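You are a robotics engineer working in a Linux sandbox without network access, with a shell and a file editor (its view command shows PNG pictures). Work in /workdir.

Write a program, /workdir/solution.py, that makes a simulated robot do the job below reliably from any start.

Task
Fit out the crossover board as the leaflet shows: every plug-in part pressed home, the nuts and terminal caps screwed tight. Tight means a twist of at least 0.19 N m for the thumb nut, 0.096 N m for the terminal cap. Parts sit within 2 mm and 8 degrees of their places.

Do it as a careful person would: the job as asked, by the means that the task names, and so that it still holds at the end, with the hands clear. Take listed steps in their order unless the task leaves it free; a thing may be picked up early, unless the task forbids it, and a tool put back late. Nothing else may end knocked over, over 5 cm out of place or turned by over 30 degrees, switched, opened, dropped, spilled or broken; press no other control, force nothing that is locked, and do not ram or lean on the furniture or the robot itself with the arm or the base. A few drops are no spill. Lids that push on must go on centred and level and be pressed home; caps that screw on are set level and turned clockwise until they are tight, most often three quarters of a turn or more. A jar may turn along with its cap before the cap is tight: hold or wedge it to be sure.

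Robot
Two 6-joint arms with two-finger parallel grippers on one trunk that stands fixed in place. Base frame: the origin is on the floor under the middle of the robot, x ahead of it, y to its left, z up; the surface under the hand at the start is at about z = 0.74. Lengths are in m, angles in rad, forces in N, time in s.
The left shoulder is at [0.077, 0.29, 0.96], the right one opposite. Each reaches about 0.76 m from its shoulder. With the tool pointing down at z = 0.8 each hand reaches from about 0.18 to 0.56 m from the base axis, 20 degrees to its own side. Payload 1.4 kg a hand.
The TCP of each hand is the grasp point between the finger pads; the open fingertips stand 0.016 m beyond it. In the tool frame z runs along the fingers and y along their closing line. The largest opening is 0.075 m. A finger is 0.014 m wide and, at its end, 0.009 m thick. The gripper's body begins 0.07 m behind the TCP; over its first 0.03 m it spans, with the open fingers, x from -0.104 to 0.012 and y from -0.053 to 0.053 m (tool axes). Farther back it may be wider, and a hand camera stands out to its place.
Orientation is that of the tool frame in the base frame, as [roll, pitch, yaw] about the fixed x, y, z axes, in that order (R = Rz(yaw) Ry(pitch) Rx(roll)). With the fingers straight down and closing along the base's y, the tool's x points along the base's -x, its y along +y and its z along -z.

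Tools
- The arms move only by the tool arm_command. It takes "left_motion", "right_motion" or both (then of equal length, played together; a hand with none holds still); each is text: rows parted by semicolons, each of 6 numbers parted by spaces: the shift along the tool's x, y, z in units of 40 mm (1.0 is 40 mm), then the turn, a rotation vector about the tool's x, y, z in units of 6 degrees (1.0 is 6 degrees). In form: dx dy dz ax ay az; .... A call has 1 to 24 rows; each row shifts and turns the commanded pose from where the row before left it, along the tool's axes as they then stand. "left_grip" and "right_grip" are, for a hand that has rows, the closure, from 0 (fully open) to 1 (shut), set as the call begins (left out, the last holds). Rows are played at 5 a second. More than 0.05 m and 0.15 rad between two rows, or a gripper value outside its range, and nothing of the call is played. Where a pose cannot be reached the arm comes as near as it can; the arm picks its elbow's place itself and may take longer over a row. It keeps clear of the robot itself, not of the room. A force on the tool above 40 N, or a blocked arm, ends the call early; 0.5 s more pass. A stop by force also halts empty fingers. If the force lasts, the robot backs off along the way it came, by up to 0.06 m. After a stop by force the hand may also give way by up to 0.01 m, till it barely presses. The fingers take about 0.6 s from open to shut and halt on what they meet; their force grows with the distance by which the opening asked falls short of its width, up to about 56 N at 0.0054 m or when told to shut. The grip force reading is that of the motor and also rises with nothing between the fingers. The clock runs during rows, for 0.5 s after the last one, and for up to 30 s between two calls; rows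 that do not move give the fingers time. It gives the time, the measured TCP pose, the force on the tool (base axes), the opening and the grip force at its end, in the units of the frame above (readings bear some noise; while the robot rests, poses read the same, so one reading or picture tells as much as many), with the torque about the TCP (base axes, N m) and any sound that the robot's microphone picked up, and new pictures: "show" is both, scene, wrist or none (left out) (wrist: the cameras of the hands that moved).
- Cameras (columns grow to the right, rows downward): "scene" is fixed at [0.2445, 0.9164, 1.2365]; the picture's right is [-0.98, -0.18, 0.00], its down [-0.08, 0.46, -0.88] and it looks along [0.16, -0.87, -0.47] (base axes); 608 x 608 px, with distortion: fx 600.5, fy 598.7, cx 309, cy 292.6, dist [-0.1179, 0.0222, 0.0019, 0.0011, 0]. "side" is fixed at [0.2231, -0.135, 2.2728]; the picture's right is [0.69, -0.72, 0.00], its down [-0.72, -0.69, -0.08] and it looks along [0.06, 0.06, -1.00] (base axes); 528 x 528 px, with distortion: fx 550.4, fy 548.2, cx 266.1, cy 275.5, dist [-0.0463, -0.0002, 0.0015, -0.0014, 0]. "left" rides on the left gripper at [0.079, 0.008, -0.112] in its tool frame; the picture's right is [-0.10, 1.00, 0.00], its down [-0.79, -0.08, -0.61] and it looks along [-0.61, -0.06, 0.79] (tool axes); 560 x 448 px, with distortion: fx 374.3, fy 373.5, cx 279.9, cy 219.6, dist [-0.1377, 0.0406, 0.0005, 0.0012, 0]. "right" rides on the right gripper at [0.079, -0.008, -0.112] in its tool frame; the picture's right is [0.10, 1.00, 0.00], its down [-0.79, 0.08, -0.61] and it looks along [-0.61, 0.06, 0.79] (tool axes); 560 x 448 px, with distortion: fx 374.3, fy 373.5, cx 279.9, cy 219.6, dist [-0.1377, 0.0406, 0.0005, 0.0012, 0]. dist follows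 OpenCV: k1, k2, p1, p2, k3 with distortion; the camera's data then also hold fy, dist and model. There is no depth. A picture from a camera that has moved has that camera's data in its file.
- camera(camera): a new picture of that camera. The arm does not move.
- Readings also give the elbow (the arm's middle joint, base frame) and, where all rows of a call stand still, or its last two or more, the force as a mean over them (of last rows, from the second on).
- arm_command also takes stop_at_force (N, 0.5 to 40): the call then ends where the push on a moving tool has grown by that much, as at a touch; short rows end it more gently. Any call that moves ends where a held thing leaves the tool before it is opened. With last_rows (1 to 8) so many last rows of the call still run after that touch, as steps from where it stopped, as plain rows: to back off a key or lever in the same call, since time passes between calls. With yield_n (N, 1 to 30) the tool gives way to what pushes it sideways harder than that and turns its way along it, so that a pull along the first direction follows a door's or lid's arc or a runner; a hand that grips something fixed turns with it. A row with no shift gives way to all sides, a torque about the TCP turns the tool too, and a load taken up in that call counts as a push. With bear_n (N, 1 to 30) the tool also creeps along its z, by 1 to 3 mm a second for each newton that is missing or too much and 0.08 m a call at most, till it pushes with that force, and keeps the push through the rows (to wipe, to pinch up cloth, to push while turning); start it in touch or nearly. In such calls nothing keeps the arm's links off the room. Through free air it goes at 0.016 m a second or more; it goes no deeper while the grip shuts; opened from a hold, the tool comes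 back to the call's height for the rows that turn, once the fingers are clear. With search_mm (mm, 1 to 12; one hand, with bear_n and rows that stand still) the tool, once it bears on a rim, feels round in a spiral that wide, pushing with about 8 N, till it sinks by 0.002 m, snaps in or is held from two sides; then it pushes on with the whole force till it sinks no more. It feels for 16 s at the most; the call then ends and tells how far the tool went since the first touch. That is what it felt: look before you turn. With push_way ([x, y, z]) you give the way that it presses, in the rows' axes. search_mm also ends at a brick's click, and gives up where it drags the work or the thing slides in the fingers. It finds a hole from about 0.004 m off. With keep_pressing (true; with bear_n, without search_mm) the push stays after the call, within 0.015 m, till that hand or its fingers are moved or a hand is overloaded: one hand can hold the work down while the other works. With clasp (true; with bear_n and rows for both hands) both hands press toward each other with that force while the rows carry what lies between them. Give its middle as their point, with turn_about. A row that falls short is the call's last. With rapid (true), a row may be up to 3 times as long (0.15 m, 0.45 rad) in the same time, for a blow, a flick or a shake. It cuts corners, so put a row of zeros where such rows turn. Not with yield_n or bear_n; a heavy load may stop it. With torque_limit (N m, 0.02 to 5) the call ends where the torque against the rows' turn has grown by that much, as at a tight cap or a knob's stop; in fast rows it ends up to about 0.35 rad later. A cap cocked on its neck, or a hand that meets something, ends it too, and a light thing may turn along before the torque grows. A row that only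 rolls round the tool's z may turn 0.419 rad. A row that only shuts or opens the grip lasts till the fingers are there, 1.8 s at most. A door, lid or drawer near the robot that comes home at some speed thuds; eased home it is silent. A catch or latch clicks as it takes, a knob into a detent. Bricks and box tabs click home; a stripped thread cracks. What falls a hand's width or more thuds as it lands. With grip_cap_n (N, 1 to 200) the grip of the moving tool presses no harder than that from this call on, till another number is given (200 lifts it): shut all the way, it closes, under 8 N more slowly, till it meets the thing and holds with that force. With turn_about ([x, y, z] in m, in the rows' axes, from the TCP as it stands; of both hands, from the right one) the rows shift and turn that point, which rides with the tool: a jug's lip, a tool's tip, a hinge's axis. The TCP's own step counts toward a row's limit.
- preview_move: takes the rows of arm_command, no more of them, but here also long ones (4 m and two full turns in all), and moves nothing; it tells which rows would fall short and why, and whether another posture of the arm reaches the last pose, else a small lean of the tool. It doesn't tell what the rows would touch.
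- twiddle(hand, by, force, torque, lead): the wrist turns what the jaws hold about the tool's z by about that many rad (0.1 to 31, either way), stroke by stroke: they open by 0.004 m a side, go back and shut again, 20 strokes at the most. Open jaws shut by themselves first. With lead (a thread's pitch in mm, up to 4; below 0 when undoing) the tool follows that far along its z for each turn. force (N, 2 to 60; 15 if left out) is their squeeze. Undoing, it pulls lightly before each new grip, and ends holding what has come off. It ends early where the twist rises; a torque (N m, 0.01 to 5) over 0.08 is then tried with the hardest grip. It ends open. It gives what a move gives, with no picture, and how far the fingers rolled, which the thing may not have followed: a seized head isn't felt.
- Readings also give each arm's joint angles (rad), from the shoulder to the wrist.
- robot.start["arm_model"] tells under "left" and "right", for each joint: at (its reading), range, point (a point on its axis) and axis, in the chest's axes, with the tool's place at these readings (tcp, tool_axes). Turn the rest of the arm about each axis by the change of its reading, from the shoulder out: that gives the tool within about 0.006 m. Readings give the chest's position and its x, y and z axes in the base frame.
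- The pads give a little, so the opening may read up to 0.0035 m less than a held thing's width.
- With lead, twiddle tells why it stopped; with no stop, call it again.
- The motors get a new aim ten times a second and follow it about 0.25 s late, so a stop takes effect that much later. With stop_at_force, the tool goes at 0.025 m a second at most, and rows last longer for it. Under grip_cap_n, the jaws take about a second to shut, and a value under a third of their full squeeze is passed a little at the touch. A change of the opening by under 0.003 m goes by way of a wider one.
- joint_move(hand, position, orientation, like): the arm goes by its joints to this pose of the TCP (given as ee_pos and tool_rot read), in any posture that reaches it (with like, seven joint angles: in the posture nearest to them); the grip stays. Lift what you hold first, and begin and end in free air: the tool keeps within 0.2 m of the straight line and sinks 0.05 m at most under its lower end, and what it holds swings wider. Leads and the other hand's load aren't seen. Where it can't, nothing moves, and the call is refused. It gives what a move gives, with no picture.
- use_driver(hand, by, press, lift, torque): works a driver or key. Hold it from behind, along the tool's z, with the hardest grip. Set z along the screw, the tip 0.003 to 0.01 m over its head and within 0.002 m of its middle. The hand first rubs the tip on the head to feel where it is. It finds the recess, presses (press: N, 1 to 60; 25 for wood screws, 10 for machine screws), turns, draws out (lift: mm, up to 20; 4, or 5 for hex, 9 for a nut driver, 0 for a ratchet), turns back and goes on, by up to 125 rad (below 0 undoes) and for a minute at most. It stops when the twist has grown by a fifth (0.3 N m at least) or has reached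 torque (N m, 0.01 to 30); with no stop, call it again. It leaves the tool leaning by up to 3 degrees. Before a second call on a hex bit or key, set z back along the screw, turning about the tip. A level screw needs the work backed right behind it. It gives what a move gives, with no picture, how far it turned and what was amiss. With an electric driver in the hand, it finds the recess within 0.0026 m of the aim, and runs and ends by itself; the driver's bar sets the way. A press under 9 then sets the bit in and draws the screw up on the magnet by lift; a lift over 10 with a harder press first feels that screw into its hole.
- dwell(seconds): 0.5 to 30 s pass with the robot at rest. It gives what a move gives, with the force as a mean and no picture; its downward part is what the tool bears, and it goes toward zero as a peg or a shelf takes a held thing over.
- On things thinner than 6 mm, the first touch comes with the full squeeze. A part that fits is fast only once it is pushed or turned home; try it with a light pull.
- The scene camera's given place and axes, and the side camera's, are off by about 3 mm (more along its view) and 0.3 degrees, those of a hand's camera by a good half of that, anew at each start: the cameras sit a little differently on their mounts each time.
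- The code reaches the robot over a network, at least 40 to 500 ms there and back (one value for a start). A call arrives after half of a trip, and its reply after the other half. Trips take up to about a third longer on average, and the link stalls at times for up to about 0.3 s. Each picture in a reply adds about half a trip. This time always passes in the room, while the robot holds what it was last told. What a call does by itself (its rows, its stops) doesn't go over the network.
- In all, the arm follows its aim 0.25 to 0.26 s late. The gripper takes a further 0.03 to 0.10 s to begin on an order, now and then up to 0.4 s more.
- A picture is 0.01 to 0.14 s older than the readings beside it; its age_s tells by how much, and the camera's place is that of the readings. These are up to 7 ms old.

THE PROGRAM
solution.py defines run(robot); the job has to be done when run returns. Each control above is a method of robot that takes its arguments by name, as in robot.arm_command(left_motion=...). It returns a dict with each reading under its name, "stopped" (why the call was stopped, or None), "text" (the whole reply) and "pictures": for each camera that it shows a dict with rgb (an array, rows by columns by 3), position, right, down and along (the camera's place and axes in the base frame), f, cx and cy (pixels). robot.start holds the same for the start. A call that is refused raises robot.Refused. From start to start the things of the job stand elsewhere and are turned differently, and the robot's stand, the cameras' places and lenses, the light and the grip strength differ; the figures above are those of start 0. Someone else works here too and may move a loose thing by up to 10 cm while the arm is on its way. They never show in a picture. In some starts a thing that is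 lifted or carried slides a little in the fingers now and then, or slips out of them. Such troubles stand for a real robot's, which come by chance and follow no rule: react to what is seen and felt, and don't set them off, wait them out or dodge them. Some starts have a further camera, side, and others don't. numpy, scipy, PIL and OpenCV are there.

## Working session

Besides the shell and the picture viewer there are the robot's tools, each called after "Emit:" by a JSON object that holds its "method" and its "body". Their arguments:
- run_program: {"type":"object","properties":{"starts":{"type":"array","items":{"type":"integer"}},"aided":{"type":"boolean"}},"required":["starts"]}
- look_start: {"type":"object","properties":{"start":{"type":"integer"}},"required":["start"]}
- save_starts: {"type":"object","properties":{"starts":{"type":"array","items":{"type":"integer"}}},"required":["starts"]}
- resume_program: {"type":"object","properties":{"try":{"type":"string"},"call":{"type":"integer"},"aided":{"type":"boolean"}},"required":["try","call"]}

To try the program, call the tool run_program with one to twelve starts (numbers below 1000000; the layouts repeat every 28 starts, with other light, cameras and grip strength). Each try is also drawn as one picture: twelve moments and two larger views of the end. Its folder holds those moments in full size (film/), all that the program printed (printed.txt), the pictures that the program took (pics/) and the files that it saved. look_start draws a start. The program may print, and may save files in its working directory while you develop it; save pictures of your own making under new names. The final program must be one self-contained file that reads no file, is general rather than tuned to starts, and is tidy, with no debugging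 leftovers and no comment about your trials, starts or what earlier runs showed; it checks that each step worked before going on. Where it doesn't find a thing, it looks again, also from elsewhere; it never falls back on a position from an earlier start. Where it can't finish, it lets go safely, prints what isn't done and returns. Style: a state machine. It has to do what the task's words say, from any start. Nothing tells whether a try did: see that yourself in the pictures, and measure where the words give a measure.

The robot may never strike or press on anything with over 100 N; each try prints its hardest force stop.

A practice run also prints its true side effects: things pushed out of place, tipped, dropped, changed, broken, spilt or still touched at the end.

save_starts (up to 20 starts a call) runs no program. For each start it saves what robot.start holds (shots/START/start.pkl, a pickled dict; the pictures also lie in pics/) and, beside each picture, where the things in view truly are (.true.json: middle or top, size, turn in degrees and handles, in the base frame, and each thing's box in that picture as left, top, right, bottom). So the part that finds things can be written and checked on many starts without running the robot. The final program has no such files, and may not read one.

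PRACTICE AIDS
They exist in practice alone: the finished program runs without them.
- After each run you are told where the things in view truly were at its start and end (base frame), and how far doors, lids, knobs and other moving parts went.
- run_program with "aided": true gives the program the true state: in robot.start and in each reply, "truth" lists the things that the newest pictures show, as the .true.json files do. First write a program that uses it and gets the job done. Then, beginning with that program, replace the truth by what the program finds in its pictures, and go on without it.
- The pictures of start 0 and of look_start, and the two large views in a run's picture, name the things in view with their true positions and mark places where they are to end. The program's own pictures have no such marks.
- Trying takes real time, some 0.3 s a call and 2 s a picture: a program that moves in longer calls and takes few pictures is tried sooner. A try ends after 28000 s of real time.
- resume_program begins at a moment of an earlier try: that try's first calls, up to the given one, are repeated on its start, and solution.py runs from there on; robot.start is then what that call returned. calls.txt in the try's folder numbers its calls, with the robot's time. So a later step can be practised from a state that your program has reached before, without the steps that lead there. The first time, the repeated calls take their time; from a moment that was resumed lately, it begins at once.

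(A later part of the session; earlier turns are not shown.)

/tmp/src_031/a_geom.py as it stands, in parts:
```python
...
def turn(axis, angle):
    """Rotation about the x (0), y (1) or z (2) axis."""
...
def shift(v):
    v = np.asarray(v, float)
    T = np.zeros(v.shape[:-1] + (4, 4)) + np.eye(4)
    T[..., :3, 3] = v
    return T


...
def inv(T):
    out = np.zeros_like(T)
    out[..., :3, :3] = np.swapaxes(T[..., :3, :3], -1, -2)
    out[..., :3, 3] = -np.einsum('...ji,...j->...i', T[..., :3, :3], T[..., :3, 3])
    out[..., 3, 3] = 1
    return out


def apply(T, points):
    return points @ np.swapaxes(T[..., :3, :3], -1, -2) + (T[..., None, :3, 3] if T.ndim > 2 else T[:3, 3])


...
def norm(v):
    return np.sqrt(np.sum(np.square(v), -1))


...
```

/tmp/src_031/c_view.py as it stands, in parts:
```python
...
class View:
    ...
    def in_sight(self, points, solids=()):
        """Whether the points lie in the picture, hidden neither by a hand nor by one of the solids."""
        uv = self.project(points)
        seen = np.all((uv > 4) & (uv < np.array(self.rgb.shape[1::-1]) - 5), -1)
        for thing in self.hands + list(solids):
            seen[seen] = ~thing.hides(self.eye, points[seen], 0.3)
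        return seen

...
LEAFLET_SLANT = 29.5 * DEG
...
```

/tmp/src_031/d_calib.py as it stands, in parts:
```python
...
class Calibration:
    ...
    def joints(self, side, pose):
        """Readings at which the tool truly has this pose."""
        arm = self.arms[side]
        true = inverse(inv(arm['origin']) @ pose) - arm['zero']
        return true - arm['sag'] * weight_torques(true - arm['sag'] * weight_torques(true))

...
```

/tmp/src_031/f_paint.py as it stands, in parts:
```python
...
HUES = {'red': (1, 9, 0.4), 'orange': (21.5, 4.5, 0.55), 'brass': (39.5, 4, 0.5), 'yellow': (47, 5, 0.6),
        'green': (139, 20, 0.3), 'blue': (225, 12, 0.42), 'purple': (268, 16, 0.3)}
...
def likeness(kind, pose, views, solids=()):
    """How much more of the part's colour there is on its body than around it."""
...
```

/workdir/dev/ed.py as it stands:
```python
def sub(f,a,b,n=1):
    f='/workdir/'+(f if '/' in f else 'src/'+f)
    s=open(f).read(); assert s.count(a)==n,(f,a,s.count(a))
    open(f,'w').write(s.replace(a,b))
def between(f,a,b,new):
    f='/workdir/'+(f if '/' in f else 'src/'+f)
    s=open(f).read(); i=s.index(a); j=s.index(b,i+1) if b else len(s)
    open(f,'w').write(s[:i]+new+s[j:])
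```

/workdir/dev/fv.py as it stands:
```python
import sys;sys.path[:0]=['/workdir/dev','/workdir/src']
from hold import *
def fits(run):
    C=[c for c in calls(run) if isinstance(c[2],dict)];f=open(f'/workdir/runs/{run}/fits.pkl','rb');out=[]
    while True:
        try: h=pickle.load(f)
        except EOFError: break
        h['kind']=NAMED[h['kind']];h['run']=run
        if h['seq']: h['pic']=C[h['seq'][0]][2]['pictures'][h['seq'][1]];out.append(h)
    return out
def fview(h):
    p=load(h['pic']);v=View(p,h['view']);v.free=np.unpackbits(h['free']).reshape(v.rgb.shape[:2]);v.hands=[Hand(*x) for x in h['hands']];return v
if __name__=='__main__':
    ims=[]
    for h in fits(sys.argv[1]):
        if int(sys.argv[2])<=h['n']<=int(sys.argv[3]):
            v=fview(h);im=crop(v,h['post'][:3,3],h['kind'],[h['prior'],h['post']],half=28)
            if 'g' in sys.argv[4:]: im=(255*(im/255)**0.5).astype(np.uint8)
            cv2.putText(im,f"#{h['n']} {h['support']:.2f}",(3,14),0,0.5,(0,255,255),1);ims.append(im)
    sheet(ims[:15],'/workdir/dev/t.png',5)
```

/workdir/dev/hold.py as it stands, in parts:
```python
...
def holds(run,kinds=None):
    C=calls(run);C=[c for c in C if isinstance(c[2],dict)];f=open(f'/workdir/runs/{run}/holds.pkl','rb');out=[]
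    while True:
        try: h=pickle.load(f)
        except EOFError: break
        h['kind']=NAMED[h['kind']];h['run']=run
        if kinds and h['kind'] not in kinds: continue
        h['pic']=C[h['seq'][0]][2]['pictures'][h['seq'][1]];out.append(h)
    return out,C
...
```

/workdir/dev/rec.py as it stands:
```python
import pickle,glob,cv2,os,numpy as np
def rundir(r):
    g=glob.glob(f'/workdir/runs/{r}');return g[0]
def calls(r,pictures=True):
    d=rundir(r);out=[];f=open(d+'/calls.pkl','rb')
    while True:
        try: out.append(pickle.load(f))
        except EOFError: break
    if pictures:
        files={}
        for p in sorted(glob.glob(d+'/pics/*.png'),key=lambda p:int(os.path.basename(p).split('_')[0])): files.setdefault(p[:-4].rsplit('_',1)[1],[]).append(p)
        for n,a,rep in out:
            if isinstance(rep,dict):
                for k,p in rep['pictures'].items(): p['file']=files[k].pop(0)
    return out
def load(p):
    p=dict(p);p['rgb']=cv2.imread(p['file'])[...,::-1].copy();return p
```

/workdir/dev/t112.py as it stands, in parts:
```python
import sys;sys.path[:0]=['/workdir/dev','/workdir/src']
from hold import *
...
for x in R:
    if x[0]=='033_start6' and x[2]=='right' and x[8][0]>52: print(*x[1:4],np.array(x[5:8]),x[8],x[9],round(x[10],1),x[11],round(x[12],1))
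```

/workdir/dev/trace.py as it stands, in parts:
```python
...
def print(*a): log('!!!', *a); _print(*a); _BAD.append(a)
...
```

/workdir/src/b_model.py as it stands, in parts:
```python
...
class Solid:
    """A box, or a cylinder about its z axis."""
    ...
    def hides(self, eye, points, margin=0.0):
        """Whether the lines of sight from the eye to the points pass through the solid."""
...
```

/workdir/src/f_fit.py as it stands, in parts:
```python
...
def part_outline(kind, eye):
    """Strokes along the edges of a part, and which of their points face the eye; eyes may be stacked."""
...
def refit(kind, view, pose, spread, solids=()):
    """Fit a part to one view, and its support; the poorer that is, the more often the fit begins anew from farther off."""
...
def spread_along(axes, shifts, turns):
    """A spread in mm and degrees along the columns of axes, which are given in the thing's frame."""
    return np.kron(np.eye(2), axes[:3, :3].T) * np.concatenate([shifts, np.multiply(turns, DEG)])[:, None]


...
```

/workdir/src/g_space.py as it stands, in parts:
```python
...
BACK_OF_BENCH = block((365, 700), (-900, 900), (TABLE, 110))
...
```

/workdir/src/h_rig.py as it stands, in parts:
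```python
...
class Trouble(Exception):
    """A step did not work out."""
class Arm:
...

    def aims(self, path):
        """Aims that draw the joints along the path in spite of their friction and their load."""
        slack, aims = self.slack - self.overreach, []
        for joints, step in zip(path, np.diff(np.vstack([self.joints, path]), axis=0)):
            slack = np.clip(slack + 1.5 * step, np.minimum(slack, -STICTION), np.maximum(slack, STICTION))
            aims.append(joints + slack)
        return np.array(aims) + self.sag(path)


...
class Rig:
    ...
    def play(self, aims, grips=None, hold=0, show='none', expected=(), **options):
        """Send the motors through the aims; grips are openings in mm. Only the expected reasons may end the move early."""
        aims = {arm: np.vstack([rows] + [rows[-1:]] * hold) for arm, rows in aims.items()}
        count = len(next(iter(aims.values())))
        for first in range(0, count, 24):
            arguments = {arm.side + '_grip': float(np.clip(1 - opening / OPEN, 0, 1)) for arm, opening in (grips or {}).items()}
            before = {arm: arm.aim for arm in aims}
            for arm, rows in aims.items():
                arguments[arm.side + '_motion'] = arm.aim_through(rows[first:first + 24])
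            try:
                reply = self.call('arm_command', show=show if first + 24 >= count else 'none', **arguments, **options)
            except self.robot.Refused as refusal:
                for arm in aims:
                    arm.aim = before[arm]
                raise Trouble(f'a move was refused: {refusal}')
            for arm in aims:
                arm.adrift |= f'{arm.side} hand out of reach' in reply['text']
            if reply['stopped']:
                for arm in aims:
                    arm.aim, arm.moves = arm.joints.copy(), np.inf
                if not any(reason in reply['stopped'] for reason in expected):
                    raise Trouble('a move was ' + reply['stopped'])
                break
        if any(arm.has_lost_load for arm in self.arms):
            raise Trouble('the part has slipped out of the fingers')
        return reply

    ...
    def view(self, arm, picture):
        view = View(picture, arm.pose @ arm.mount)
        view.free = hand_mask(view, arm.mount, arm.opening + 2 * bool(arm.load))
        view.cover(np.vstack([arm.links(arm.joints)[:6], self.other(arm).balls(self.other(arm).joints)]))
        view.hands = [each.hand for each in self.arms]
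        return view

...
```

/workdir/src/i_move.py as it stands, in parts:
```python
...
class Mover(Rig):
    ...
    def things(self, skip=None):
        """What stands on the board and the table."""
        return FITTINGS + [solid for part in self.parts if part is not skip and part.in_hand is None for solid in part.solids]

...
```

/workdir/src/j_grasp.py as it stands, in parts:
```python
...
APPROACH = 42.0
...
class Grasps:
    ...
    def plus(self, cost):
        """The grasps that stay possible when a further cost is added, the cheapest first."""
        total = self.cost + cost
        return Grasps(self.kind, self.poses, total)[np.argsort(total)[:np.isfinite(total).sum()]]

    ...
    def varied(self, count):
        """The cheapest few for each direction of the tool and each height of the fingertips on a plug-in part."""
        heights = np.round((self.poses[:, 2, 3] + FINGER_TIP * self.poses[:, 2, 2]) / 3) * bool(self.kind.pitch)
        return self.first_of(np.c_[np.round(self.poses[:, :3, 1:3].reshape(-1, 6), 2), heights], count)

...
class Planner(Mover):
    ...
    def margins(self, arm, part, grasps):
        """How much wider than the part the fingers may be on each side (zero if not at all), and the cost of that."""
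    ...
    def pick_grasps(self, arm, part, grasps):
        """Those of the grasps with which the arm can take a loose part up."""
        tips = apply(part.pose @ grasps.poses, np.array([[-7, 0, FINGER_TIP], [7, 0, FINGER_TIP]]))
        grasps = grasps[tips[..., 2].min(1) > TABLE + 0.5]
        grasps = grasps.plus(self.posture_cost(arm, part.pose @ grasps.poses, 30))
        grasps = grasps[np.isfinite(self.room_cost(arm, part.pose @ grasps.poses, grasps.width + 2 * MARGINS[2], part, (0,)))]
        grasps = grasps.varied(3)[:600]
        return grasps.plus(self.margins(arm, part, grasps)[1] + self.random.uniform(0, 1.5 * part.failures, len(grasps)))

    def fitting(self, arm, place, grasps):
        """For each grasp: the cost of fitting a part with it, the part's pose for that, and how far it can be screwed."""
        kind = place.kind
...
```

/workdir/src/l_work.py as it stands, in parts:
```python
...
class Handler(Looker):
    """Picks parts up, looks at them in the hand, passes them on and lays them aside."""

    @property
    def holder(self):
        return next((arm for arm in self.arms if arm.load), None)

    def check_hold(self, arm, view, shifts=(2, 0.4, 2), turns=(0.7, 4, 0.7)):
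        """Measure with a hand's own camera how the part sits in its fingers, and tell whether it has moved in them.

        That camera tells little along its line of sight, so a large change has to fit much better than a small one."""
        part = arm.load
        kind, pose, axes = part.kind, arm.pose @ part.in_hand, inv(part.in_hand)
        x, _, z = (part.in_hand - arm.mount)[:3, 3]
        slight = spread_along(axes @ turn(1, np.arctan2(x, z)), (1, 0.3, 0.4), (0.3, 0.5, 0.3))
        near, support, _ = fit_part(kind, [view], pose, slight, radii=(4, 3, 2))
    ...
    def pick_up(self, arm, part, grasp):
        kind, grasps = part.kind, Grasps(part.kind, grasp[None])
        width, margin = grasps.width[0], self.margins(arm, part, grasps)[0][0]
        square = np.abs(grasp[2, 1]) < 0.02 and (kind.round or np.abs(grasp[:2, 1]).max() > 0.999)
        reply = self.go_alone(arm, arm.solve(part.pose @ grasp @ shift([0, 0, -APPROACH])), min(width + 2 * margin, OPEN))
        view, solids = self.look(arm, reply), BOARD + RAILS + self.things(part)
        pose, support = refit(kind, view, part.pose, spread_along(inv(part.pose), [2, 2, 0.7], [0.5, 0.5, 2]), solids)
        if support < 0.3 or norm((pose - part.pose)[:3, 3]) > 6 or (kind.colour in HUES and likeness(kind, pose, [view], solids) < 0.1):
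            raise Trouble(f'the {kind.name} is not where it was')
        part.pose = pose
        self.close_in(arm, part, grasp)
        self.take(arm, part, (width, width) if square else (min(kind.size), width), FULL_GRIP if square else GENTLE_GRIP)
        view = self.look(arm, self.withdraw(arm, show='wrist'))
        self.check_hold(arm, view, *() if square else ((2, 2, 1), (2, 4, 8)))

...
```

```bash
cd /workdir; python dev/t112.py 2>&1 | head -12; grep -n "blocked" runs/033_start6/log.txt | head; python - <<'E'
import sys;sys.path[:0]=['/workdir/dev','/workdir/src']
from hold import *
C=[c for c in calls('033_start6') if isinstance(c[2],dict)]
for n,(name,a,r) in enumerate(C):
    if r.get('stopped') and 'blocked' in r['stopped']:
        print(n,repr(r['stopped']), r['text'][:260].replace('\n',' | '), list(r['pictures']), a.get('show'))
E
```

```text
031_start10 606 right [122.9  20.6   5.9] [ 58.4  65.4  48.9  34.9 -19.  -25.3] [  1.  123.8  48.4 183.8  46.1   0.7] 3.0 5 2.2
031_start10 620 right [124.4  20.7   5.8] [ 58.6  65.   49.9  34.1 -18.7 -25.6] [  3.  118.   60.9 180.   43.8   1.6] 3.1 5 2.1
031_start10 631 right [125.1  20.5   5.5] [ 58.5  65.5  48.8  35.  -18.9 -25.6] [  2.7 110.1  79.9 164.7  44.7   1.1] 2.1 5 2.1
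032_start10 738 right [124.3  20.6   6.5] [ 63.1  56.9  67.3  22.5 -17.2 -20.3] [  2.1 103.2  80.6 173.6  39.3   3.2] 3.2 5 2.2
033_start6 723 right [2.9 0.4 0.7] [ 55.7  20.8 112.6 -24.7  20.7  39.9] [ 2.  -0.4 -4.7 -0.3  0.2  2.5] 1.0 2 1.6
033_start6 734 right [2.2 0.2 1.2] [ 66.6  21.4 131.5 -43.8  38.4  80.8] [-5.3 -2.4  1.  -1.6 -4.4 -7.1] 0.8 2 1.6
033_start6 736 right [ 1.7  0.3 38. ] [ 70.6  14.  136.5 -39.6  41.8  83.4] [ 4.4 -3.4  3.1 -2.2  6.3  3.6] 1.0 6 2.5
033_start6 890 right [2.6 0.2 1.4] [ 65.6  20.8 131.  -39.9  -2.2 -93.2] [ 2.7  7.4 -1.  -4.9  0.8  3.6] 1.3 2 1.6
900 right far
401 left far
72 right False [ 1.7  0.8 47.1] [ 55.3  43.8 100.4  63.9  18.2  16.3] [ 1.8 -7.6  2.8 -5.   5.4  5.8] 1.9 9 2.8
559 right False [  2.    0.4 454.1] [ 70.4  -3.9 124.2  22.6  24.9 -82.9] [ 5.2 -3.5  3.2 -5.   1.  -0.1] 1.1 24 5.7
364:    #723 [] stopped in row 2 (right hand): the arm was blocked; the commanded pose is now the measured one
365:!!! DECIDE: a move was stopped in row 2 (right hand): the arm was blocked; the commanded pose is now the measured one
384:    #734 [] stopped in row 2 (right hand): the arm was blocked; the commanded pose is now the measured one
385:!!! DECIDE: a move was stopped in row 2 (right hand): the arm was blocked; the commanded pose is now the measured one
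387:    #736 [] stopped in row 6 (right hand): the arm was blocked; the commanded pose is now the measured one
388:!!! RECOVER: a move was stopped in row 6 (right hand): the arm was blocked; the commanded pose is now the measured one
516:    #890 [] stopped in row 2 (right hand): the arm was blocked; the commanded pose is now the measured one
517:!!! DECIDE: a move was stopped in row 2 (right hand): the arm was blocked; the commanded pose is now the measured one
723 'stopped in row 2 (right hand): the arm was blocked; the commanded pose is now the measured one' clock: 1884.0 | left_ee_pos: [0.4377, 0.1413, 0.9151] | left_tool_rot: [-2.147, -0.679, -2.356] | left_wrist_force: [-2.0, 0.4, -0.1] | left_wrist_torque: [0.01, -0.03, -0.02] | left_grip_width: 0.0245 | left_grasp_force: 50.3 | left_joint angles: [-0.012, 0.415, 0.0, 2.224 [] none
734 'stopped in row 2 (right hand): the arm was blocked; the commanded pose is now the measured one' clock: 1905.3 | left_ee_pos: [0.3805, 0.1296, 0.8781] | left_tool_rot: [-2.709, -0.553, -2.442] | left_wrist_force: [-0.8, 0.7, 0.3] | left_wrist_torque: [0.01, 0.0, -0.01] | left_grip_width: 0.0245 | left_grasp_force: 51.0 | left_joint angles: [0.115, 0.531, 0.0, 1.824, 0. [] none
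736 'stopped in row 6 (right hand): the arm was blocked; the commanded pose is now the measured one' clock: 1909.2 | left_ee_pos: [0.3806, 0.1297, 0.8781] | left_tool_rot: [-2.708, -0.552, -2.442] | left_wrist_force: [-0.6, -0.2, -0.4] | left_wrist_torque: [-0.03, 0.03, 0.01] | left_grip_width: 0.0245 | left_grasp_force: 50.5 | left_joint angles: [0.113, 0.531, 0.0, 1.824, [] none
890 'stopped in row 2 (right hand): the arm was blocked; the commanded pose is now the measured one' clock: 2209.6 | left_ee_pos: [0.3377, 0.14, 0.8784] | left_tool_rot: [-2.988, -0.566, -2.099] | left_wrist_force: [0.3, 0.4, -0.6] | left_wrist_torque: [0.01, -0.01, -0.01] | left_grip_width: 0.0351 | left_grasp_force: 50.9 | left_joint angles: [0.122, 0.374, 0.0, 2.018, 0. [] none
```

```bash
cd /workdir; sed -n 1,130p src/f_fit.py; sed -n 68,86p src/f_paint.py; sed -n 50,74p src/c_view.py; grep -n -B12 -A3 "is not where it was" runs/033_start2/log.txt | cut -c1-200 | head -60
```

```text
from e_hand import *
from functools import lru_cache


# ------------------------------------------------- fitting things to pictures

def match_edges(view, strokes, seen, radius):
    """For each stroke in sight: its index, a point on it, its normal, and the place and strength of the nearest edge."""
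    index = np.flatnonzero(seen.sum(1) >= 3)
    uv = view.project(strokes[index])
    across = normals(uv)
    offsets = np.arange(-radius - 1.5, radius + 1.6, 0.5)
    p = profiles(view.light, uv, across, seen[index], offsets)
    offset, height = peaks(np.sqrt(norm(p[:, 4:] - p[:, :-4])), offsets[2:-2], 1 / (1 + 0.6 * (offsets[2:-2] / radius) ** 2))
    rows = np.arange(len(index))
    middle = np.round((seen[index] * np.arange(seen.shape[1])).sum(1) / seen[index].sum(1)).astype(int)
    return index, middle, across[rows, middle], (uv[rows, middle] * across[rows, middle]).sum(-1) + offset, height ** 2


def fit_edges(views, outline, first, spread, radii, growth=0.0, start=np.zeros(6)):
    """Move a thing from the pose first until its outline lies on the views' edges.

    outline(view, pose) gives strokes in the thing's frame and which of their points are in sight; the rows of
    spread are the twists by which first may be off, start tells how much of each to begin with, and growth is the
    share by which the size may be off. Returns the pose, the share of the outline that found an edge, and the
    information matrix."""
    def placed(states):
        poses = first @ twist(states[..., :6] @ spread)
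        poses[..., :3, :3] *= 1 + growth * states[..., 6:, None]
        return poses

    steps = np.vstack([np.zeros(7), 1e-3 * np.eye(7)])
    state, support, matrix = np.append(start, 0), 0.0, np.eye(7)
    for radius in radii:
        matches = []
        for view in views:
            strokes, seen = outline(view, first @ twist(state[:6] @ spread))
            if np.any(seen.sum(1) >= 3):
                index, middle, across, target, strength = match_edges(view, apply(placed(state), strokes), seen, radius)
                matches.append((view, strokes[index, middle], across, target, np.clip(strength / 0.05 - 0.3, 0, 1)))
        if not matches:
            return first, 0.0, np.linalg.inv(spread.T @ spread)
        trust = np.concatenate([match[-1] for match in matches])
        for width in np.geomspace(radius / 1.5, max(radius / 5, 0.6), 3):
            poses = placed(state + steps)
            error = np.hstack([(view.project(apply(poses, points)) * across).sum(-1) - target
                               for view, points, across, target, _ in matches])
            J = (error[1:] - error[0]).T / 1e-3
            weight = trust / (1 + (error[0] / width) ** 2) ** 2 / 0.6 ** 2
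            matrix = J.T @ (J * weight[:, None]) + np.eye(7)
            change = -np.linalg.solve(matrix, J.T @ (weight * error[0]) + state)
            state = state + change
        support = np.sum(trust / (1 + ((error[0] + J @ change) / 0.9) ** 2)) / (len(trust) + 2)
    return first @ twist(state[:6] @ spread), support, np.linalg.inv(spread) @ matrix[:6, :6] @ np.linalg.inv(spread).T


def fit_seat(view, side, opening):
    """The pose of a hand's camera in the tool frame and its information, from the open fingers in its picture."""
    strokes = apply(inv(MOUNT[side]), hand_outline(side, opening))
    seen = np.ones(strokes.shape[:2], bool)
    fits = [fit_edges([view], lambda *_: (strokes, seen), view.pose @ shift([0, *step]), np.diag(SEAT_SPREAD),
                      (12, 8, 5, 3, 2)) for step in ((0, 0), (2, -2.5), (-2, 2.5))]
    pose, support, information = max(fits, key=lambda fit: fit[1])
    return MOUNT[side] @ inv(pose) @ view.pose, support, information


@lru_cache(None)
def body_edges(kind):
    """Strokes along a part's edges, with the normals of the two faces that meet there."""
    half, edges = kind.half, []
    if kind.round:
        for radius, z, *slopes in RINGS.get(kind, [(half[0], -half[2], -90, 0), (half[0], half[2], 0, 90)]):
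            edges += [(arc, *(np.cos(slope * DEG) * unit(arc * [1, 1, 0]) + np.sin(slope * DEG) * EZ for slope in slopes))
                      for arc in arcs([0, 0, z], radius, 12 if radius > 5 else 6)]
    else:
        for axis, b, c in np.array([(EX, EY, EZ), (EY, EZ, EX), (EZ, EX, EY)]):
            for m, n in ((b, c), (b, -c), (-b, c), (-b, -c)):
                for end in (-1, 1):
                    line = stroke(m + n + 0.08 * end * axis, m + n + 0.82 * end * axis) * half
                    edges.append((line, m + 0 * line, n + 0 * line))
    return [np.array(column) for column in zip(*edges)]


def part_outline(kind, eye):
    """Strokes along the edges of a part, and which of their points face the eye; eyes may be stacked."""
    strokes, m, n = body_edges(kind)
    way = unit(eye[..., None, None, :] - strokes)
    a, b = (way * m).sum(-1, keepdims=True), (way * n).sum(-1, keepdims=True)
    facing = np.maximum(a, b)[..., 0] > 0.04
    outward = unit(np.where(a * b < 0, np.abs(b) * m + np.abs(a) * n, m + n))
    strokes = strokes + kind.bevel * (outward - m - n) * ((m * n).sum(-1, keepdims=True) < 0.5)
    if kind.round and kind.half[2] > 8:
        radius, distance = kind.half[0], np.hypot(eye[..., 0], eye[..., 1])[..., None]
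        angle = np.arctan2(eye[..., 1], eye[..., 0])[..., None] + np.arccos(radius / np.maximum(distance, radius)) * [1, 1, -1, -1]
        heights = np.outer([1, -1, 1, -1], np.linspace(0.08, 0.82, 6)) * kind.half[2]
        flanks = np.stack(np.broadcast_arrays(radius * np.cos(angle)[..., None], radius * np.sin(angle)[..., None], heights), -1)
        strokes = np.concatenate([strokes, flanks], -3)
        facing = np.concatenate([facing, np.broadcast_to((distance > 2 * radius)[..., None], flanks.shape[:-1])], -2)
    return strokes, facing


def outline_in_sight(kind, view, pose, solids):
    strokes, seen = part_outline(kind, apply(inv(pose), view.eye))
    points = apply(pose, strokes)
    uv = view.project(points)
    seen = seen & (norm(uv[:, 0] - uv[:, -1]) > 3)[:, None]
    seen[seen] = view.in_sight(points[seen], solids)
    return strokes, seen


def fit_part(kind, views, first, spread, solids=(), radii=(5, 3, 2), start=np.zeros(6)):
    return fit_edges(views, lambda view, pose: outline_in_sight(kind, view, pose, solids), first, spread, radii, 0.025, start)


def refit(kind, view, pose, spread, solids=()):
    """Fit a part to one view, and its support; the poorer that is, the more often the fit begins anew from farther off."""
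    def merit(fit):
        off = np.linalg.solve(spread.T, untwist(inv(pose) @ fit[0]))
        return fit[1] - 0.025 * min(norm(off), 5)

    best = fit_part(kind, [view], pose, spread, solids, (8, 5, 3, 2))
    for k, start in enumerate(np.random.default_rng(0).normal(0, 1, (24, 6))):
        if best[1] > 0.82 - 0.015 * k:
            break
        fit = fit_part(kind, [view], pose, spread, solids, (8, 5, 3, 2)[k % 2:], start * (0.6 + 0.1 * k))
        best = max(best, fit, key=merit)
    return best[:2]


def pin_strokes(kind):
    return spots


def likeness(kind, pose, views, solids=()):
    """How much more of the part's colour there is on its body than around it."""
    corners = part_outline(kind, np.zeros(3))[0][:, 2]
    inside, outside = [], []
    for view in views:
        uv = view.project(apply(pose, corners))
        if np.any(uv < -900):
            continue
        hull, middle = cv2.convexHull(uv.astype(np.float32))[:, 0], uv.mean(0)
        rim = (hull + np.linspace(0, 0.75, 4)[:, None, None] * (np.roll(hull, 1, 0) - hull)).reshape(-1, 2) - middle
        rings = ([0.3 * rim, 0.55 * rim, 0.8 * rim], [rim + 4 * view.scale(pose[:3, 3]) * unit(rim)])
        for shares, ring in zip((inside, outside), rings):
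            points = view.eye + view.rays(middle + np.vstack(ring)) * (norm(view.eye - pose[:3, 3]) - 5)
            points = points[view.in_sight(points, solids)]
            shares += list(paint(view, points)[:, COLOURS.index(kind.colour)])
    return np.sum(inside) / (len(inside) + 10) - 0.7 * np.sum(outside) / (len(outside) + 10)
        rays = self.rays(uv)
        return self.eye + rays * ((z - self.eye[2]) / np.minimum(rays[..., 2:], -1e-3))

    def sees(self, uv):
        return sample(self.free, uv, cv2.INTER_NEAREST) > 0

    def in_sight(self, points, solids=()):
        """Whether the points lie in the picture, hidden neither by a hand nor by one of the solids."""
        uv = self.project(points)
        seen = np.all((uv > 4) & (uv < np.array(self.rgb.shape[1::-1]) - 5), -1)
        for thing in self.hands + list(solids):
            seen[seen] = ~thing.hides(self.eye, points[seen], 0.3)
        return seen

    def cover(self, balls):
        """Mask out what the balls (rows of x, y, z and radius) may hide."""
        local = (balls[:, :3] - self.eye) @ self.pose[:3, :3]
        for (u, v), depth, radius in zip(self.pixels(local), local[:, 2], balls[:, 3] + 10):
            if u > -900 and depth > radius:
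                cv2.circle(self.free, (int(u), int(v)), int(self.focal[0] * radius / depth), 0, -1)

    def scale(self, point):
        """Pixels per mm at a point."""
        return self.focal[0] / norm(point - self.eye)

234-#448 t1243 cpu29 TIGHTEN black terminal cap
235-    swing #458 right 202.5 got 202.2 z 25.4 tilt -0.98 op 20.4 
236-    swing #466 right 202.5 got 60.1 z 22.9 tilt -0.98 op 20.3 stopped
237-    swing #468 right 40.0 got 71.7 z 22.9 tilt -0.98 op 19.6 stopped
238-    swing #469 right 40.0 got 72.3 z 22.9 tilt -0.98 op 19.6 stopped
239-      wrench #469 True 0.25 F 50.2
240-    seen black  True 1 0.72 0.61 [0.0, 0.1, 0.0] h 0.0 
241-#471 t1318 cpu29 LOCATE film capacitor
242-    measure film capacitor 2 True [126.0, -43.4, -11.5] up [-1.0, -0.0, 0.0] score 1.59  oriented
243-#474 t1324 cpu29 PICK 
244-    pick right closing [0.0, -0.05, 1.0] z [0.77, -0.64, -0.04] at [-13.1, 7.2, -3.6] down -0.77
245-    refit #475 0.51 [0.2, 1.5, -5.7, -1.5, -0.1, -0.0]
246:!!! PICK: the film capacitor is not where it was
247-#475 t1330 cpu30 RECOVER 
248-#476 t1332 cpu30 LOCATE film capacitor
249-    measure film capacitor 2 True [-99.9, 535.5, -9.4] up [-1.0, -0.0, 0.01] score 1.61  oriented
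--
269-    hover right learned True trim [0.1, 0.2, -0.1, -0.1, -0.0, -0.0] tool z [0.57, 0.0, -0.82]
270-    touch #506 aim [0.0, 0.0, 0.0] got [-0.2, 2.0, -0.5] z 7.4 TRUE [-0.2, 1.3, -0.5] yaw 0 tilt 1 vs 0
271-    #507 ['heard: snap'] 
272-      press True [0.6, 2.1, -0.4] z -0.7 TRUE [0.5, 2.4, 1.6] yaw 0 tilt 1 vs 1
273-    release right off [-0.2, -1.7, -0.0] tool x [-0.81, 0.02, -0.58] z [0.58, 0.01, -0.81]
274-    seen film c True 1 0.67 0.81 [0.1, -0.9, -0.1] h 0.0 TRUE [-0.1, -0.7, 0.9] yaw -0 tilt 1 vs 0
275-#511 t1388 cpu31 LOCATE film capacitor
276-    measure film capacitor 2 True [124.7, -42.5, -6.6] up [-1.0, -0.01, -0.0] score 1.58  
277-    measure film capacitor 3 True [124.9, -42.6, -6.8] up [-1.0, -0.0, -0.0] score 1.5  
278-#515 t1396 cpu32 PICK 
279-    pick right closing [-0.0, -0.22, 0.97] z [0.77, -0.63, -0.14] at [-8.8, 8.1, -2.2] down -0.77
280-    refit #516 0.53 [0.1, 0.3, -0.9, 0.7, 0.0, 0.0]
281:!!! PICK: the film capacitor is not where it was
282-#516 t1402 cpu33 RECOVER 
283-#517 t1403 cpu33 LOCATE film capacitor
284-    measure film capacitor 2 True [125.5, -43.5, -7.6] up [-1.0, -0.01, -0.01] score 1.7  oriented
285-#519 t1409 cpu34 PICK 
286-    pick right closing [-0.01, -0.05, 1.0] z [0.77, -0.64, -0.03] at [-9.6, 4.3, -3.8] down -0.77
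287-    refit #520 0.24 [-0.0, 0.4, -5.3, -1.1, -0.0, -0.0]
288:!!! PICK: the film capacitor is not where it was
289-#520 t1415 cpu34 RECOVER 
290-#521 t1416 cpu34 LOCATE film capacitor
291-    measure film capacitor 2 True [125.6, -43.3, -8.4] up [-1.0, -0.01, -0.0] score 1.66  oriented
```

```bash
cd /workdir; sed -n 1,40p dev/fv2.py; sed -n 1,30p dev/hold.py
```

```text
import sys;sys.path[:0]=['/workdir/dev','/workdir/src']
from fv import *
ims=[]
for a in sys.argv[1:]:
    run,ns=a.split(':');ns=[int(x) for x in ns.split(',')]
    for h in fits(run):
        if h['n'] in ns:
            v=fview(h);im=crop(v,h['post'][:3,3],h['kind'],[h['prior'],h['post']],half=32)
            cv2.putText(im,f"{run[4:]} #{h['n']} {h['support']:.2f}",(3,14),0,0.5,(0,255,255),1);ims.append(im)
sheet(ims[:15],'/workdir/dev/t.png',5)
import sys;sys.path[:0]=['/workdir/dev','/workdir/src']
from rec import calls,load
from n_main import *
import pickle
np.set_printoptions(precision=1,suppress=True,linewidth=200)
NAMED={k.name:k for k in KINDS}
def holds(run,kinds=None):
    C=calls(run);C=[c for c in C if isinstance(c[2],dict)];f=open(f'/workdir/runs/{run}/holds.pkl','rb');out=[]
    while True:
        try: h=pickle.load(f)
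        except EOFError: break
        h['kind']=NAMED[h['kind']];h['run']=run
        if kinds and h['kind'] not in kinds: continue
        h['pic']=C[h['seq'][0]][2]['pictures'][h['seq'][1]];out.append(h)
    return out,C
def view_of(h):
    v=View(load(h['pic']),h['view']);v.free=hand_mask(v,h['mount'],h['opening']+2);v.hands=[Hand(*x) for x in h['hands']];return v
def crop(v,c,kind=None,poses=(),half=36,n=300):
    s=v.scale(c);uv=v.project(c);k=n/(2*half*s)
    M=np.array([[k,0,n/2-k*uv[0]],[0,k,n/2-k*uv[1]]]);im=cv2.warpAffine(v.rgb,M,(n,n),flags=cv2.INTER_CUBIC)[...,::-1].copy()
    for pose,col in zip(poses,((255,0,255),(0,255,0),(0,255,255))):
        st,seen=part_outline(kind,apply(inv(pose),v.eye));pts=apply(pose,st);seen=seen.copy();seen[seen]=v.in_sight(pts[seen],())
        P=list(pts[seen][::2])+(list(apply(pose,pin_strokes(kind).reshape(-1,3))[::2]) if kind.pitch else [])
        for p in v.project(np.array(P))*k+M[:,2]: cv2.circle(im,tuple(p.round().astype(int)),1,col,-1)
    return im
def sheet(ims,name,cols=4):
    ims=ims+[0*ims[0]]*(-len(ims)%cols)
    cv2.imwrite(name,np.vstack([np.hstack(ims[i:i+cols]) for i in range(0,len(ims),cols)]))
if __name__=='__main__':
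    ims=[]
```

```bash
cd /workdir; sed -n 1,25p dev/fv.py; cat > dev/t113.py <<'E'
import sys;sys.path[:0]=['/workdir/dev','/workdir/src']
from fv import *
import glob,os
out=[]
for run in sorted(os.path.basename(p) for p in glob.glob('/workdir/runs/03[23]_*')):
    for h in fits(run):
        if h['tool'] is None and h['solids']:
            v=fview(h);S=[Solid(*s) for s in h['solids']];k=h['kind']
            st,f=part_outline(k,apply(inv(h['prior']),v.eye))
            share=v.in_sight(apply(h['prior'],st)[f],S).mean()
            c=v.in_sight(h['prior'][None,:3,3],S)[0]
            out.append((share,c,run,h['n'],k.name,h['support'],norm((h['post']-h['prior'])[:3,3])))
out.sort()
print(len(out))
for o in out[:25]: print(f'{o[0]:.2f}',*o[1:5],f'{o[5]:.2f} {o[6]:.1f}')
E
python dev/t113.py
```

```text
import sys;sys.path[:0]=['/workdir/dev','/workdir/src']
from hold import *
def fits(run):
    C=[c for c in calls(run) if isinstance(c[2],dict)];f=open(f'/workdir/runs/{run}/fits.pkl','rb');out=[]
    while True:
        try: h=pickle.load(f)
        except EOFError: break
        h['kind']=NAMED[h['kind']];h['run']=run
        if h['seq']: h['pic']=C[h['seq'][0]][2]['pictures'][h['seq'][1]];out.append(h)
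    return out
def fview(h):
    p=load(h['pic']);v=View(p,h['view']);v.free=np.unpackbits(h['free']).reshape(v.rgb.shape[:2]);v.hands=[Hand(*x) for x in h['hands']];return v
if __name__=='__main__':
    ims=[]
    for h in fits(sys.argv[1]):
        if int(sys.argv[2])<=h['n']<=int(sys.argv[3]):
            v=fview(h);im=crop(v,h['post'][:3,3],h['kind'],[h['prior'],h['post']],half=28)
            if 'g' in sys.argv[4:]: im=(255*(im/255)**0.5).astype(np.uint8)
            cv2.putText(im,f"#{h['n']} {h['support']:.2f}",(3,14),0,0.5,(0,255,255),1);ims.append(im)
    sheet(ims[:15],'/workdir/dev/t.png',5)
265
0.00 False 033_start2 475 film capacitor 0.51 5.9
0.02 False 033_start2 520 film capacitor 0.24 5.3
0.27 False 033_start2 516 film capacitor 0.53 0.9
0.48 False 032_start7 242 thumb nut 0.76 0.2
0.54 True 033_start2 525 film capacitor 0.76 0.8
0.68 True 032_start15 728 cement resistor 0.81 0.7
0.70 True 032_start1 683 cement resistor 0.75 0.3
0.70 False 032_start1 387 black terminal cap 0.79 1.2
0.75 True 033_start9 688 cement resistor 0.79 0.9
0.79 True 032_start15 256 thumb nut 0.64 0.2
0.83 True 032_start7 840 cement resistor 0.82 0.6
0.85 True 032_start15 695 link plug 0.83 0.1
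0.87 True 033_start9 744 tweeter fuse 0.83 0.5
0.88 True 033_start9 511 can capacitor 0.67 0.9
0.89 True 033_start6 511 film capacitor 0.79 1.2
0.90 False 032_start15 305 thumb nut 0.77 0.1
0.92 True 033_start9 199 thumb nut 0.76 1.0
0.93 True 033_start0 882 load plug 0.80 1.1
0.99 True 032_start4 553 film capacitor 0.84 1.0
1.00 True 032_start1 50 large coil 0.75 1.0
1.00 True 032_start1 82 medium coil 0.63 1.0
1.00 True 032_start1 106 small coil 0.79 1.3
1.00 True 032_start1 133 thumb nut 0.74 1.8
1.00 True 032_start1 155 thumb nut 0.77 0.1
1.00 True 032_start1 210 thumb nut 0.81 1.3
```

```bash
cd /workdir; cat > /tmp/e.py <<'E'
import sys;sys.path.insert(0,'/workdir/dev')
from ed import *
sub('f_fit.py','''def fit_part(kind, views''','''def share_in_sight(kind, view, pose, solids):
    strokes, facing = part_outline(kind, apply(inv(pose), view.eye))
    return view.in_sight(apply(pose, strokes)[facing], solids).mean()


def fit_part(kind, views''')
sub('l_work.py','''        pose, support = refit(kind, view, part.pose, spread_along(inv(part.pose), [2, 2, 0.7], [0.5, 0.5, 2]), solids)
        if support < 0.3 or norm((pose - part.pose)[:3, 3]) > 6 or (kind.colour in HUES and likeness(kind, pose, [view], solids) < 0.1):
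            raise Trouble(f'the {kind.name} is not where it was')
        part.pose = pose
''','''        if share_in_sight(kind, view, part.pose, solids) > 0.4:
            pose, support = refit(kind, view, part.pose, spread_along(inv(part.pose), [2, 2, 0.7], [0.5, 0.5, 2]), solids)
            coloured = kind.colour not in HUES or likeness(kind, pose, [view], solids) > 0.1
            if support < 0.3 or norm((pose - part.pose)[:3, 3]) > 6 or not coloured:
                raise Trouble(f'the {kind.name} is not where it was')
            part.pose = pose
''')
sub('j_grasp.py','''        grasps = grasps.varied(3)[:600]
        return grasps.plus(self.margins(arm, part, grasps)[1] + self.random.uniform(0, 1.5 * part.failures, len(grasps)))
''','''        grasps = grasps.varied(3)[:600]
        eyes = (part.pose @ grasps.poses @ shift([0, 0, -APPROACH]) @ arm.mount)[:, :3, 3]
        blind = np.any([solid.hides(part.pose[:3, 3], eyes) for solid in self.things(part)], 0)
        return grasps.plus(self.margins(arm, part, grasps)[1] + 1.5 * blind + self.random.uniform(0, 1.5 * part.failures, len(grasps)))
''')
sub('h_rig.py','''            if reply['stopped']:
                for arm in aims:
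                    arm.aim, arm.moves = arm.joints.copy(), np.inf
                if not any(reason in reply['stopped'] for reason in expected):
''','''            if reply['stopped']:
                arrived = 'blocked' in reply['stopped'] and first + 24 >= count and all(arm.is_at_aim for arm in aims)
                for arm in aims:
                    arm.aim, arm.moves = arm.joints.copy(), np.inf
                if not (arrived or any(reason in reply['stopped'] for reason in expected)):
''')
sub('h_rig.py','''    def aims(self, path):''','''    @property
    def is_at_aim(self):
        return np.abs(self.overreach).max() < 0.003

    def aims(self, path):''')
sub('h_rig.py','''"""Send the motors through the aims; grips are openings in mm. Only the expected reasons may end the move early."""''','''"""Send the motors through the aims; grips are openings in mm. Only the expected reasons may stop them short."""''')
E
python /tmp/e.py && python dev/build.py dev/harness.py dev/trace.py && (time python dev/plansim.py 6 2 11 13 2>&1 | tail -20)
```

```text
3069 lines
13 Traceback (most recent call last):
  File "/workdir/dev/plansim.py", line 78, in <module>
    try: run(s,seed)
         ~~~^^^^^^^^
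  File "/workdir/dev/plansim.py", line 71, in run
    state=job.step(state)
  File "/workdir/src/n_main.py", line 46, in step
    return getattr(self, state.name.lower())()
           ~~~~~~~~~~~~~~~~~~~~~~~~~~~~~~~~~^^
  File "/workdir/src/n_main.py", line 122, in pick
    rig.pick_up(start[0], self.part, start[1])
    ~~~~~~~~~~~^^^^^^^^^^^^^^^^^^^^^^^^^^^^^^^
  File "/workdir/src/l_work.py", line 100, in pick_up
    if share_in_sight(kind, view, part.pose, solids) > 0.4:
       ~~~~~~~~~~~~~~^^^^^^^^^^^^^^^^^^^^^^^^^^^^^^^
  File "/workdir/src/f_fit.py", line 113, in share_in_sight
    return view.in_sight(apply(pose, strokes)[facing], solids).mean()
           ^^^^^^^^^^^^^
AttributeError: 'Dummy' object has no attribute 'in_sight'

real	0m2.051s
user	0m2.017s
sys	0m0.223s
```

```bash
cd /workdir; sed -n 1,80p dev/plansim.py
```

```text
"""Runs the state machine on the 28 layouts with ideal motion and noisy 'measurements': tests the planning alone."""
import sys;sys.path[:0]=['/workdir/dev','/workdir/src']
from layouts import *
import n_main,l_work,m_fit,k_see,time,traceback
np.set_printoptions(precision=2,suppress=True,linewidth=200)
NAMED={k.name:k for k in KINDS}
L=pickle.load(open('/workdir/dev/layouts.pkl','rb'))
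VERBOSE='-v' in sys.argv
class Dummy: eye=np.array([0,0,500.])
class Sim(Fitter):
    def call(s,tool,**a): return dict(stopped=None,text='')
    def anchor(s,arm): pass
    def play(s,aims,grips=None,hold=0,show='none',expected=(),**o):
        s.calls+=1
        for arm,rows in aims.items():
            arm.aim=rows[-1];arm.joints=rows[-1]-arm.sag(rows[-1]);s.low=min(s.low,joint_room(rows).min())
        for arm,op in (grips or {}).items(): arm.opening=op if op>0 else s.width-1.4
        return dict(stopped='torque grew' if o.get('grip_cap_n')==LIGHT_GRIP and s.rng.random()<0.5 else None,text='')
    def aims_exact(s): pass
    def press(s,*a,**k): pass
    def settle(s,arm,pose): arm.joints=arm.aim=arm.solve(pose);return np.zeros(3)
    def picture(s,*a): return None
    def look(s,arm,reply=None): d=Dummy();d.eye=(arm.pose@arm.mount)[:3,3];return d
    def take(s,arm,part,widths,*a,**k): s.width=widths[1];super().take(arm,part,widths,*a,**k);s.jiggle(arm)
    def jiggle(s,arm): arm.load.in_hand=twist(s.rng.normal(0,1,6)*[.8,0,.8,0,.7*DEG,0])@arm.load.in_hand
    def check_hold(s,arm,*a,**k): arm.load.steady=True;return False
    def examine(s,arm):
        for _ in range(2 if arm.load.kind is CAN else 1): s.present(arm,[])
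        p=arm.load
        if p.kind is CAN and not getattr(p,'rolled',0): p.in_hand=p.in_hand@turn(2,s.rng.uniform(0,np.pi));p.rolled=1
        p.oriented=p.steady=True
    def inspect(s,part): 
        v=s.look_closely(part.pose[:3,3],2);part.sure=True
        if not v: s.note('NO VIEW')
        return True
    def confirm(s,*a): return True
    def find_way_in(s,arm,place,pose): s.slide(arm,shift([0,0,4*bool(place.kind.torque)])@pose@inv(arm.load.in_hand))
    def wrench(s,*a): return True
    def screw_down(s,part): s.width=part.kind.size[0];return super().screw_down(part)
    def note(s,*a): s.notes.append(' '.join(map(str,a)))
Arm.aims=lambda arm,path: path+arm.sag(path)
l_work.refit=lambda kind,view,pose,*a,**k:(pose,0.8)
l_work.likeness=lambda *a:1
def rest(kind,t,B,rng):
    c=1000*np.array(t['centre'])-B
    if not kind.pitch: return shift(c)
    tilt=t['tilt']*DEG;sgn=rng.choice([-1,1])
    P=turn(2,t['yaw']*DEG-np.pi/2)@turn(1,sgn*tilt)
    return shift(c+P[:3,2]*4)@P
def run(s,seed=0):
    bx,by,leaf,T=L[s];rng=np.random.default_rng(1000*seed+s)
    job=Job.__new__(Job);n_main.Fitter=Sim;job.__init__(Fake(s));m=job.rig;m.rng,m.calls,m.low,m.notes=rng,0,9,[]
    m.random=np.random.default_rng(seed)
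    m.calibration.state[4:]=rng.normal(0,.6,60);setboard(m,[bx,by,756]);m.calibration.sightings={k:[1] for k in SIDES}
    if s in(23,26): leaf=shift([240,-30,leaf[2,3]])
    m.backdrop=[BACK_OF_BENCH,Solid(leaf@shift([57,0,140]),[62,216,165])]
    m.parts=[Part(NAMED[t['name']],rest(NAMED[t['name']],t,[bx,by,756],rng)) for t in T]
    for kind in (RED_CAP,BLACK_CAP):
        while True:
            c=np.array([rng.uniform(-130,200),rng.uniform(-500,-100),TABLE+9.5])
            if gaps(np.array([[*c,11]]),m.obstacles()[1:])>12: break
        m.parts.append(Part(kind,shift(c)))
    for p in m.parts: p.oriented=p.kind is not CAN and rng.random()<.8;p.steady=True
    job.surveyed=True;state=State.CHOOSE;count=Counter();t0=time.time();line=''
    n_main.print=lambda *a:m.note('!!',job.place and job.place.kind.name,*a)
    while state not in(State.END,State.REVIEW,State.FINISH):
        if state is State.LOCATE: line+=f'\n   {job.place.kind.name[:9]}:'
        if state.name in('PICK','SET_DOWN','FIT','EXAMINE'): line+=' '+state.name[:3].lower()
        n=job.passes;count[state.name]+=1
        if state is State.SEARCH: m.note('SEARCH');break
        state=job.step(state)
        if job.passes>n: line+=' pass';count['PASS']+=1
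    print(f'{s:2d} done {len(job.done)} picks {count["PICK"]} downs {count["SET_DOWN"]} passes {count["PASS"]} calls {m.calls} room {m.low:.2f} cpu {time.time()-t0:.0f}',dict(Counter(m.notes)),line if VERBOSE else '',flush=True)
    return job
if __name__=='__main__':
    seed=int(([a[2:] for a in sys.argv if a[:2]=='-s']+[0])[0])
    for s in [int(a) for a in sys.argv[1:] if a.isdigit()] or range(28):
        try: run(s,seed)
        except Exception: print(s,traceback.format_exc())
```

```bash
cd /workdir; python - <<'E'
import sys;sys.path.insert(0,'/workdir/dev')
from ed import *
sub('dev/plansim.py',"l_work.likeness=lambda *a:1\n","l_work.likeness=l_work.share_in_sight=lambda *a:1\n")
sub('dev/plansim.py',"m.backdrop=[BACK_OF_BENCH,Solid(leaf@shift([57,0,140]),[62,216,165])]","m.backdrop=[BACK_OF_BENCH,Solid(leaf@shift([8,0,140]),[13,216,165]),Solid(leaf@shift([57,0,140]),[62,165,165]),Solid(leaf@turn(1,-LEAFLET_SLANT)@shift([95,0,0]),[95,212,3])]")
E
(python dev/plansim.py 0 2 4 6 8 10 12 14 16 18 20 22 24 26 > /tmp/p0.txt 2>&1 &  python dev/plansim.py 1 3 5 7 9 11 13 15 17 19 21 23 25 27 > /tmp/p1.txt 2>&1; wait); sort -n /tmp/p0.txt /tmp/p1.txt | cut -c1-220
```

```text
 0 done 18 picks 18 downs 0 passes 9 calls 316 room 0.07 cpu 16 {} 
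 1 done 18 picks 19 downs 1 passes 10 calls 349 room 0.03 cpu 17 {} 
 2 done 18 picks 21 downs 3 passes 11 calls 367 room 0.00 cpu 87 {} 
 3 done 18 picks 18 downs 0 passes 12 calls 341 room 0.01 cpu 21 {} 
 4 done 18 picks 20 downs 2 passes 10 calls 344 room 0.01 cpu 36 {} 
 5 done 18 picks 19 downs 1 passes 10 calls 338 room 0.00 cpu 19 {} 
 6 done 18 picks 19 downs 1 passes 11 calls 366 room 0.00 cpu 23 {} 
 7 done 18 picks 21 downs 3 passes 11 calls 374 room 0.00 cpu 29 {} 
 8 done 18 picks 19 downs 1 passes 12 calls 355 room 0.01 cpu 28 {} 
 9 done 18 picks 19 downs 1 passes 10 calls 334 room 0.04 cpu 42 {} 
10 done 18 picks 18 downs 0 passes 10 calls 320 room 0.02 cpu 21 {} 
11 done 18 picks 18 downs 0 passes 10 calls 330 room 0.01 cpu 18 {} 
12 done 18 picks 19 downs 1 passes 10 calls 327 room 0.09 cpu 42 {} 
13 done 18 picks 20 downs 2 passes 10 calls 352 room 0.04 cpu 54 {} 
14 done 18 picks 19 downs 1 passes 10 calls 328 room 0.08 cpu 53 {} 
15 done 18 picks 19 downs 1 passes 11 calls 351 room 0.02 cpu 27 {} 
16 done 18 picks 19 downs 1 passes 14 calls 361 room 0.01 cpu 23 {} 
17 done 18 picks 19 downs 1 passes 9 calls 317 room 0.09 cpu 18 {} 
18 done 18 picks 24 downs 6 passes 13 calls 418 room 0.01 cpu 41 {} 
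19 done 18 picks 19 downs 1 passes 10 calls 337 room 0.07 cpu 24 {} 
20 done 18 picks 19 downs 1 passes 9 calls 329 room 0.01 cpu 16 {} 
21 done 18 picks 18 downs 0 passes 13 calls 347 room 0.02 cpu 21 {'!! can capacitor DECIDE: the hands cannot meet': 1} 
22 done 18 picks 20 downs 2 passes 11 calls 346 room 0.05 cpu 33 {} 
23 done 18 picks 21 downs 3 passes 10 calls 361 room 0.06 cpu 38 {} 
24 done 18 picks 18 downs 0 passes 10 calls 318 room 0.07 cpu 18 {} 
25 done 18 picks 18 downs 0 passes 10 calls 326 room 0.02 cpu 23 {} 
26 done 18 picks 19 downs 1 passes 10 calls 329 room 0.06 cpu 27 {} 
27 done 18 picks 19 downs 1 passes 11 calls 342 room 0.01 cpu 23 {} 
```

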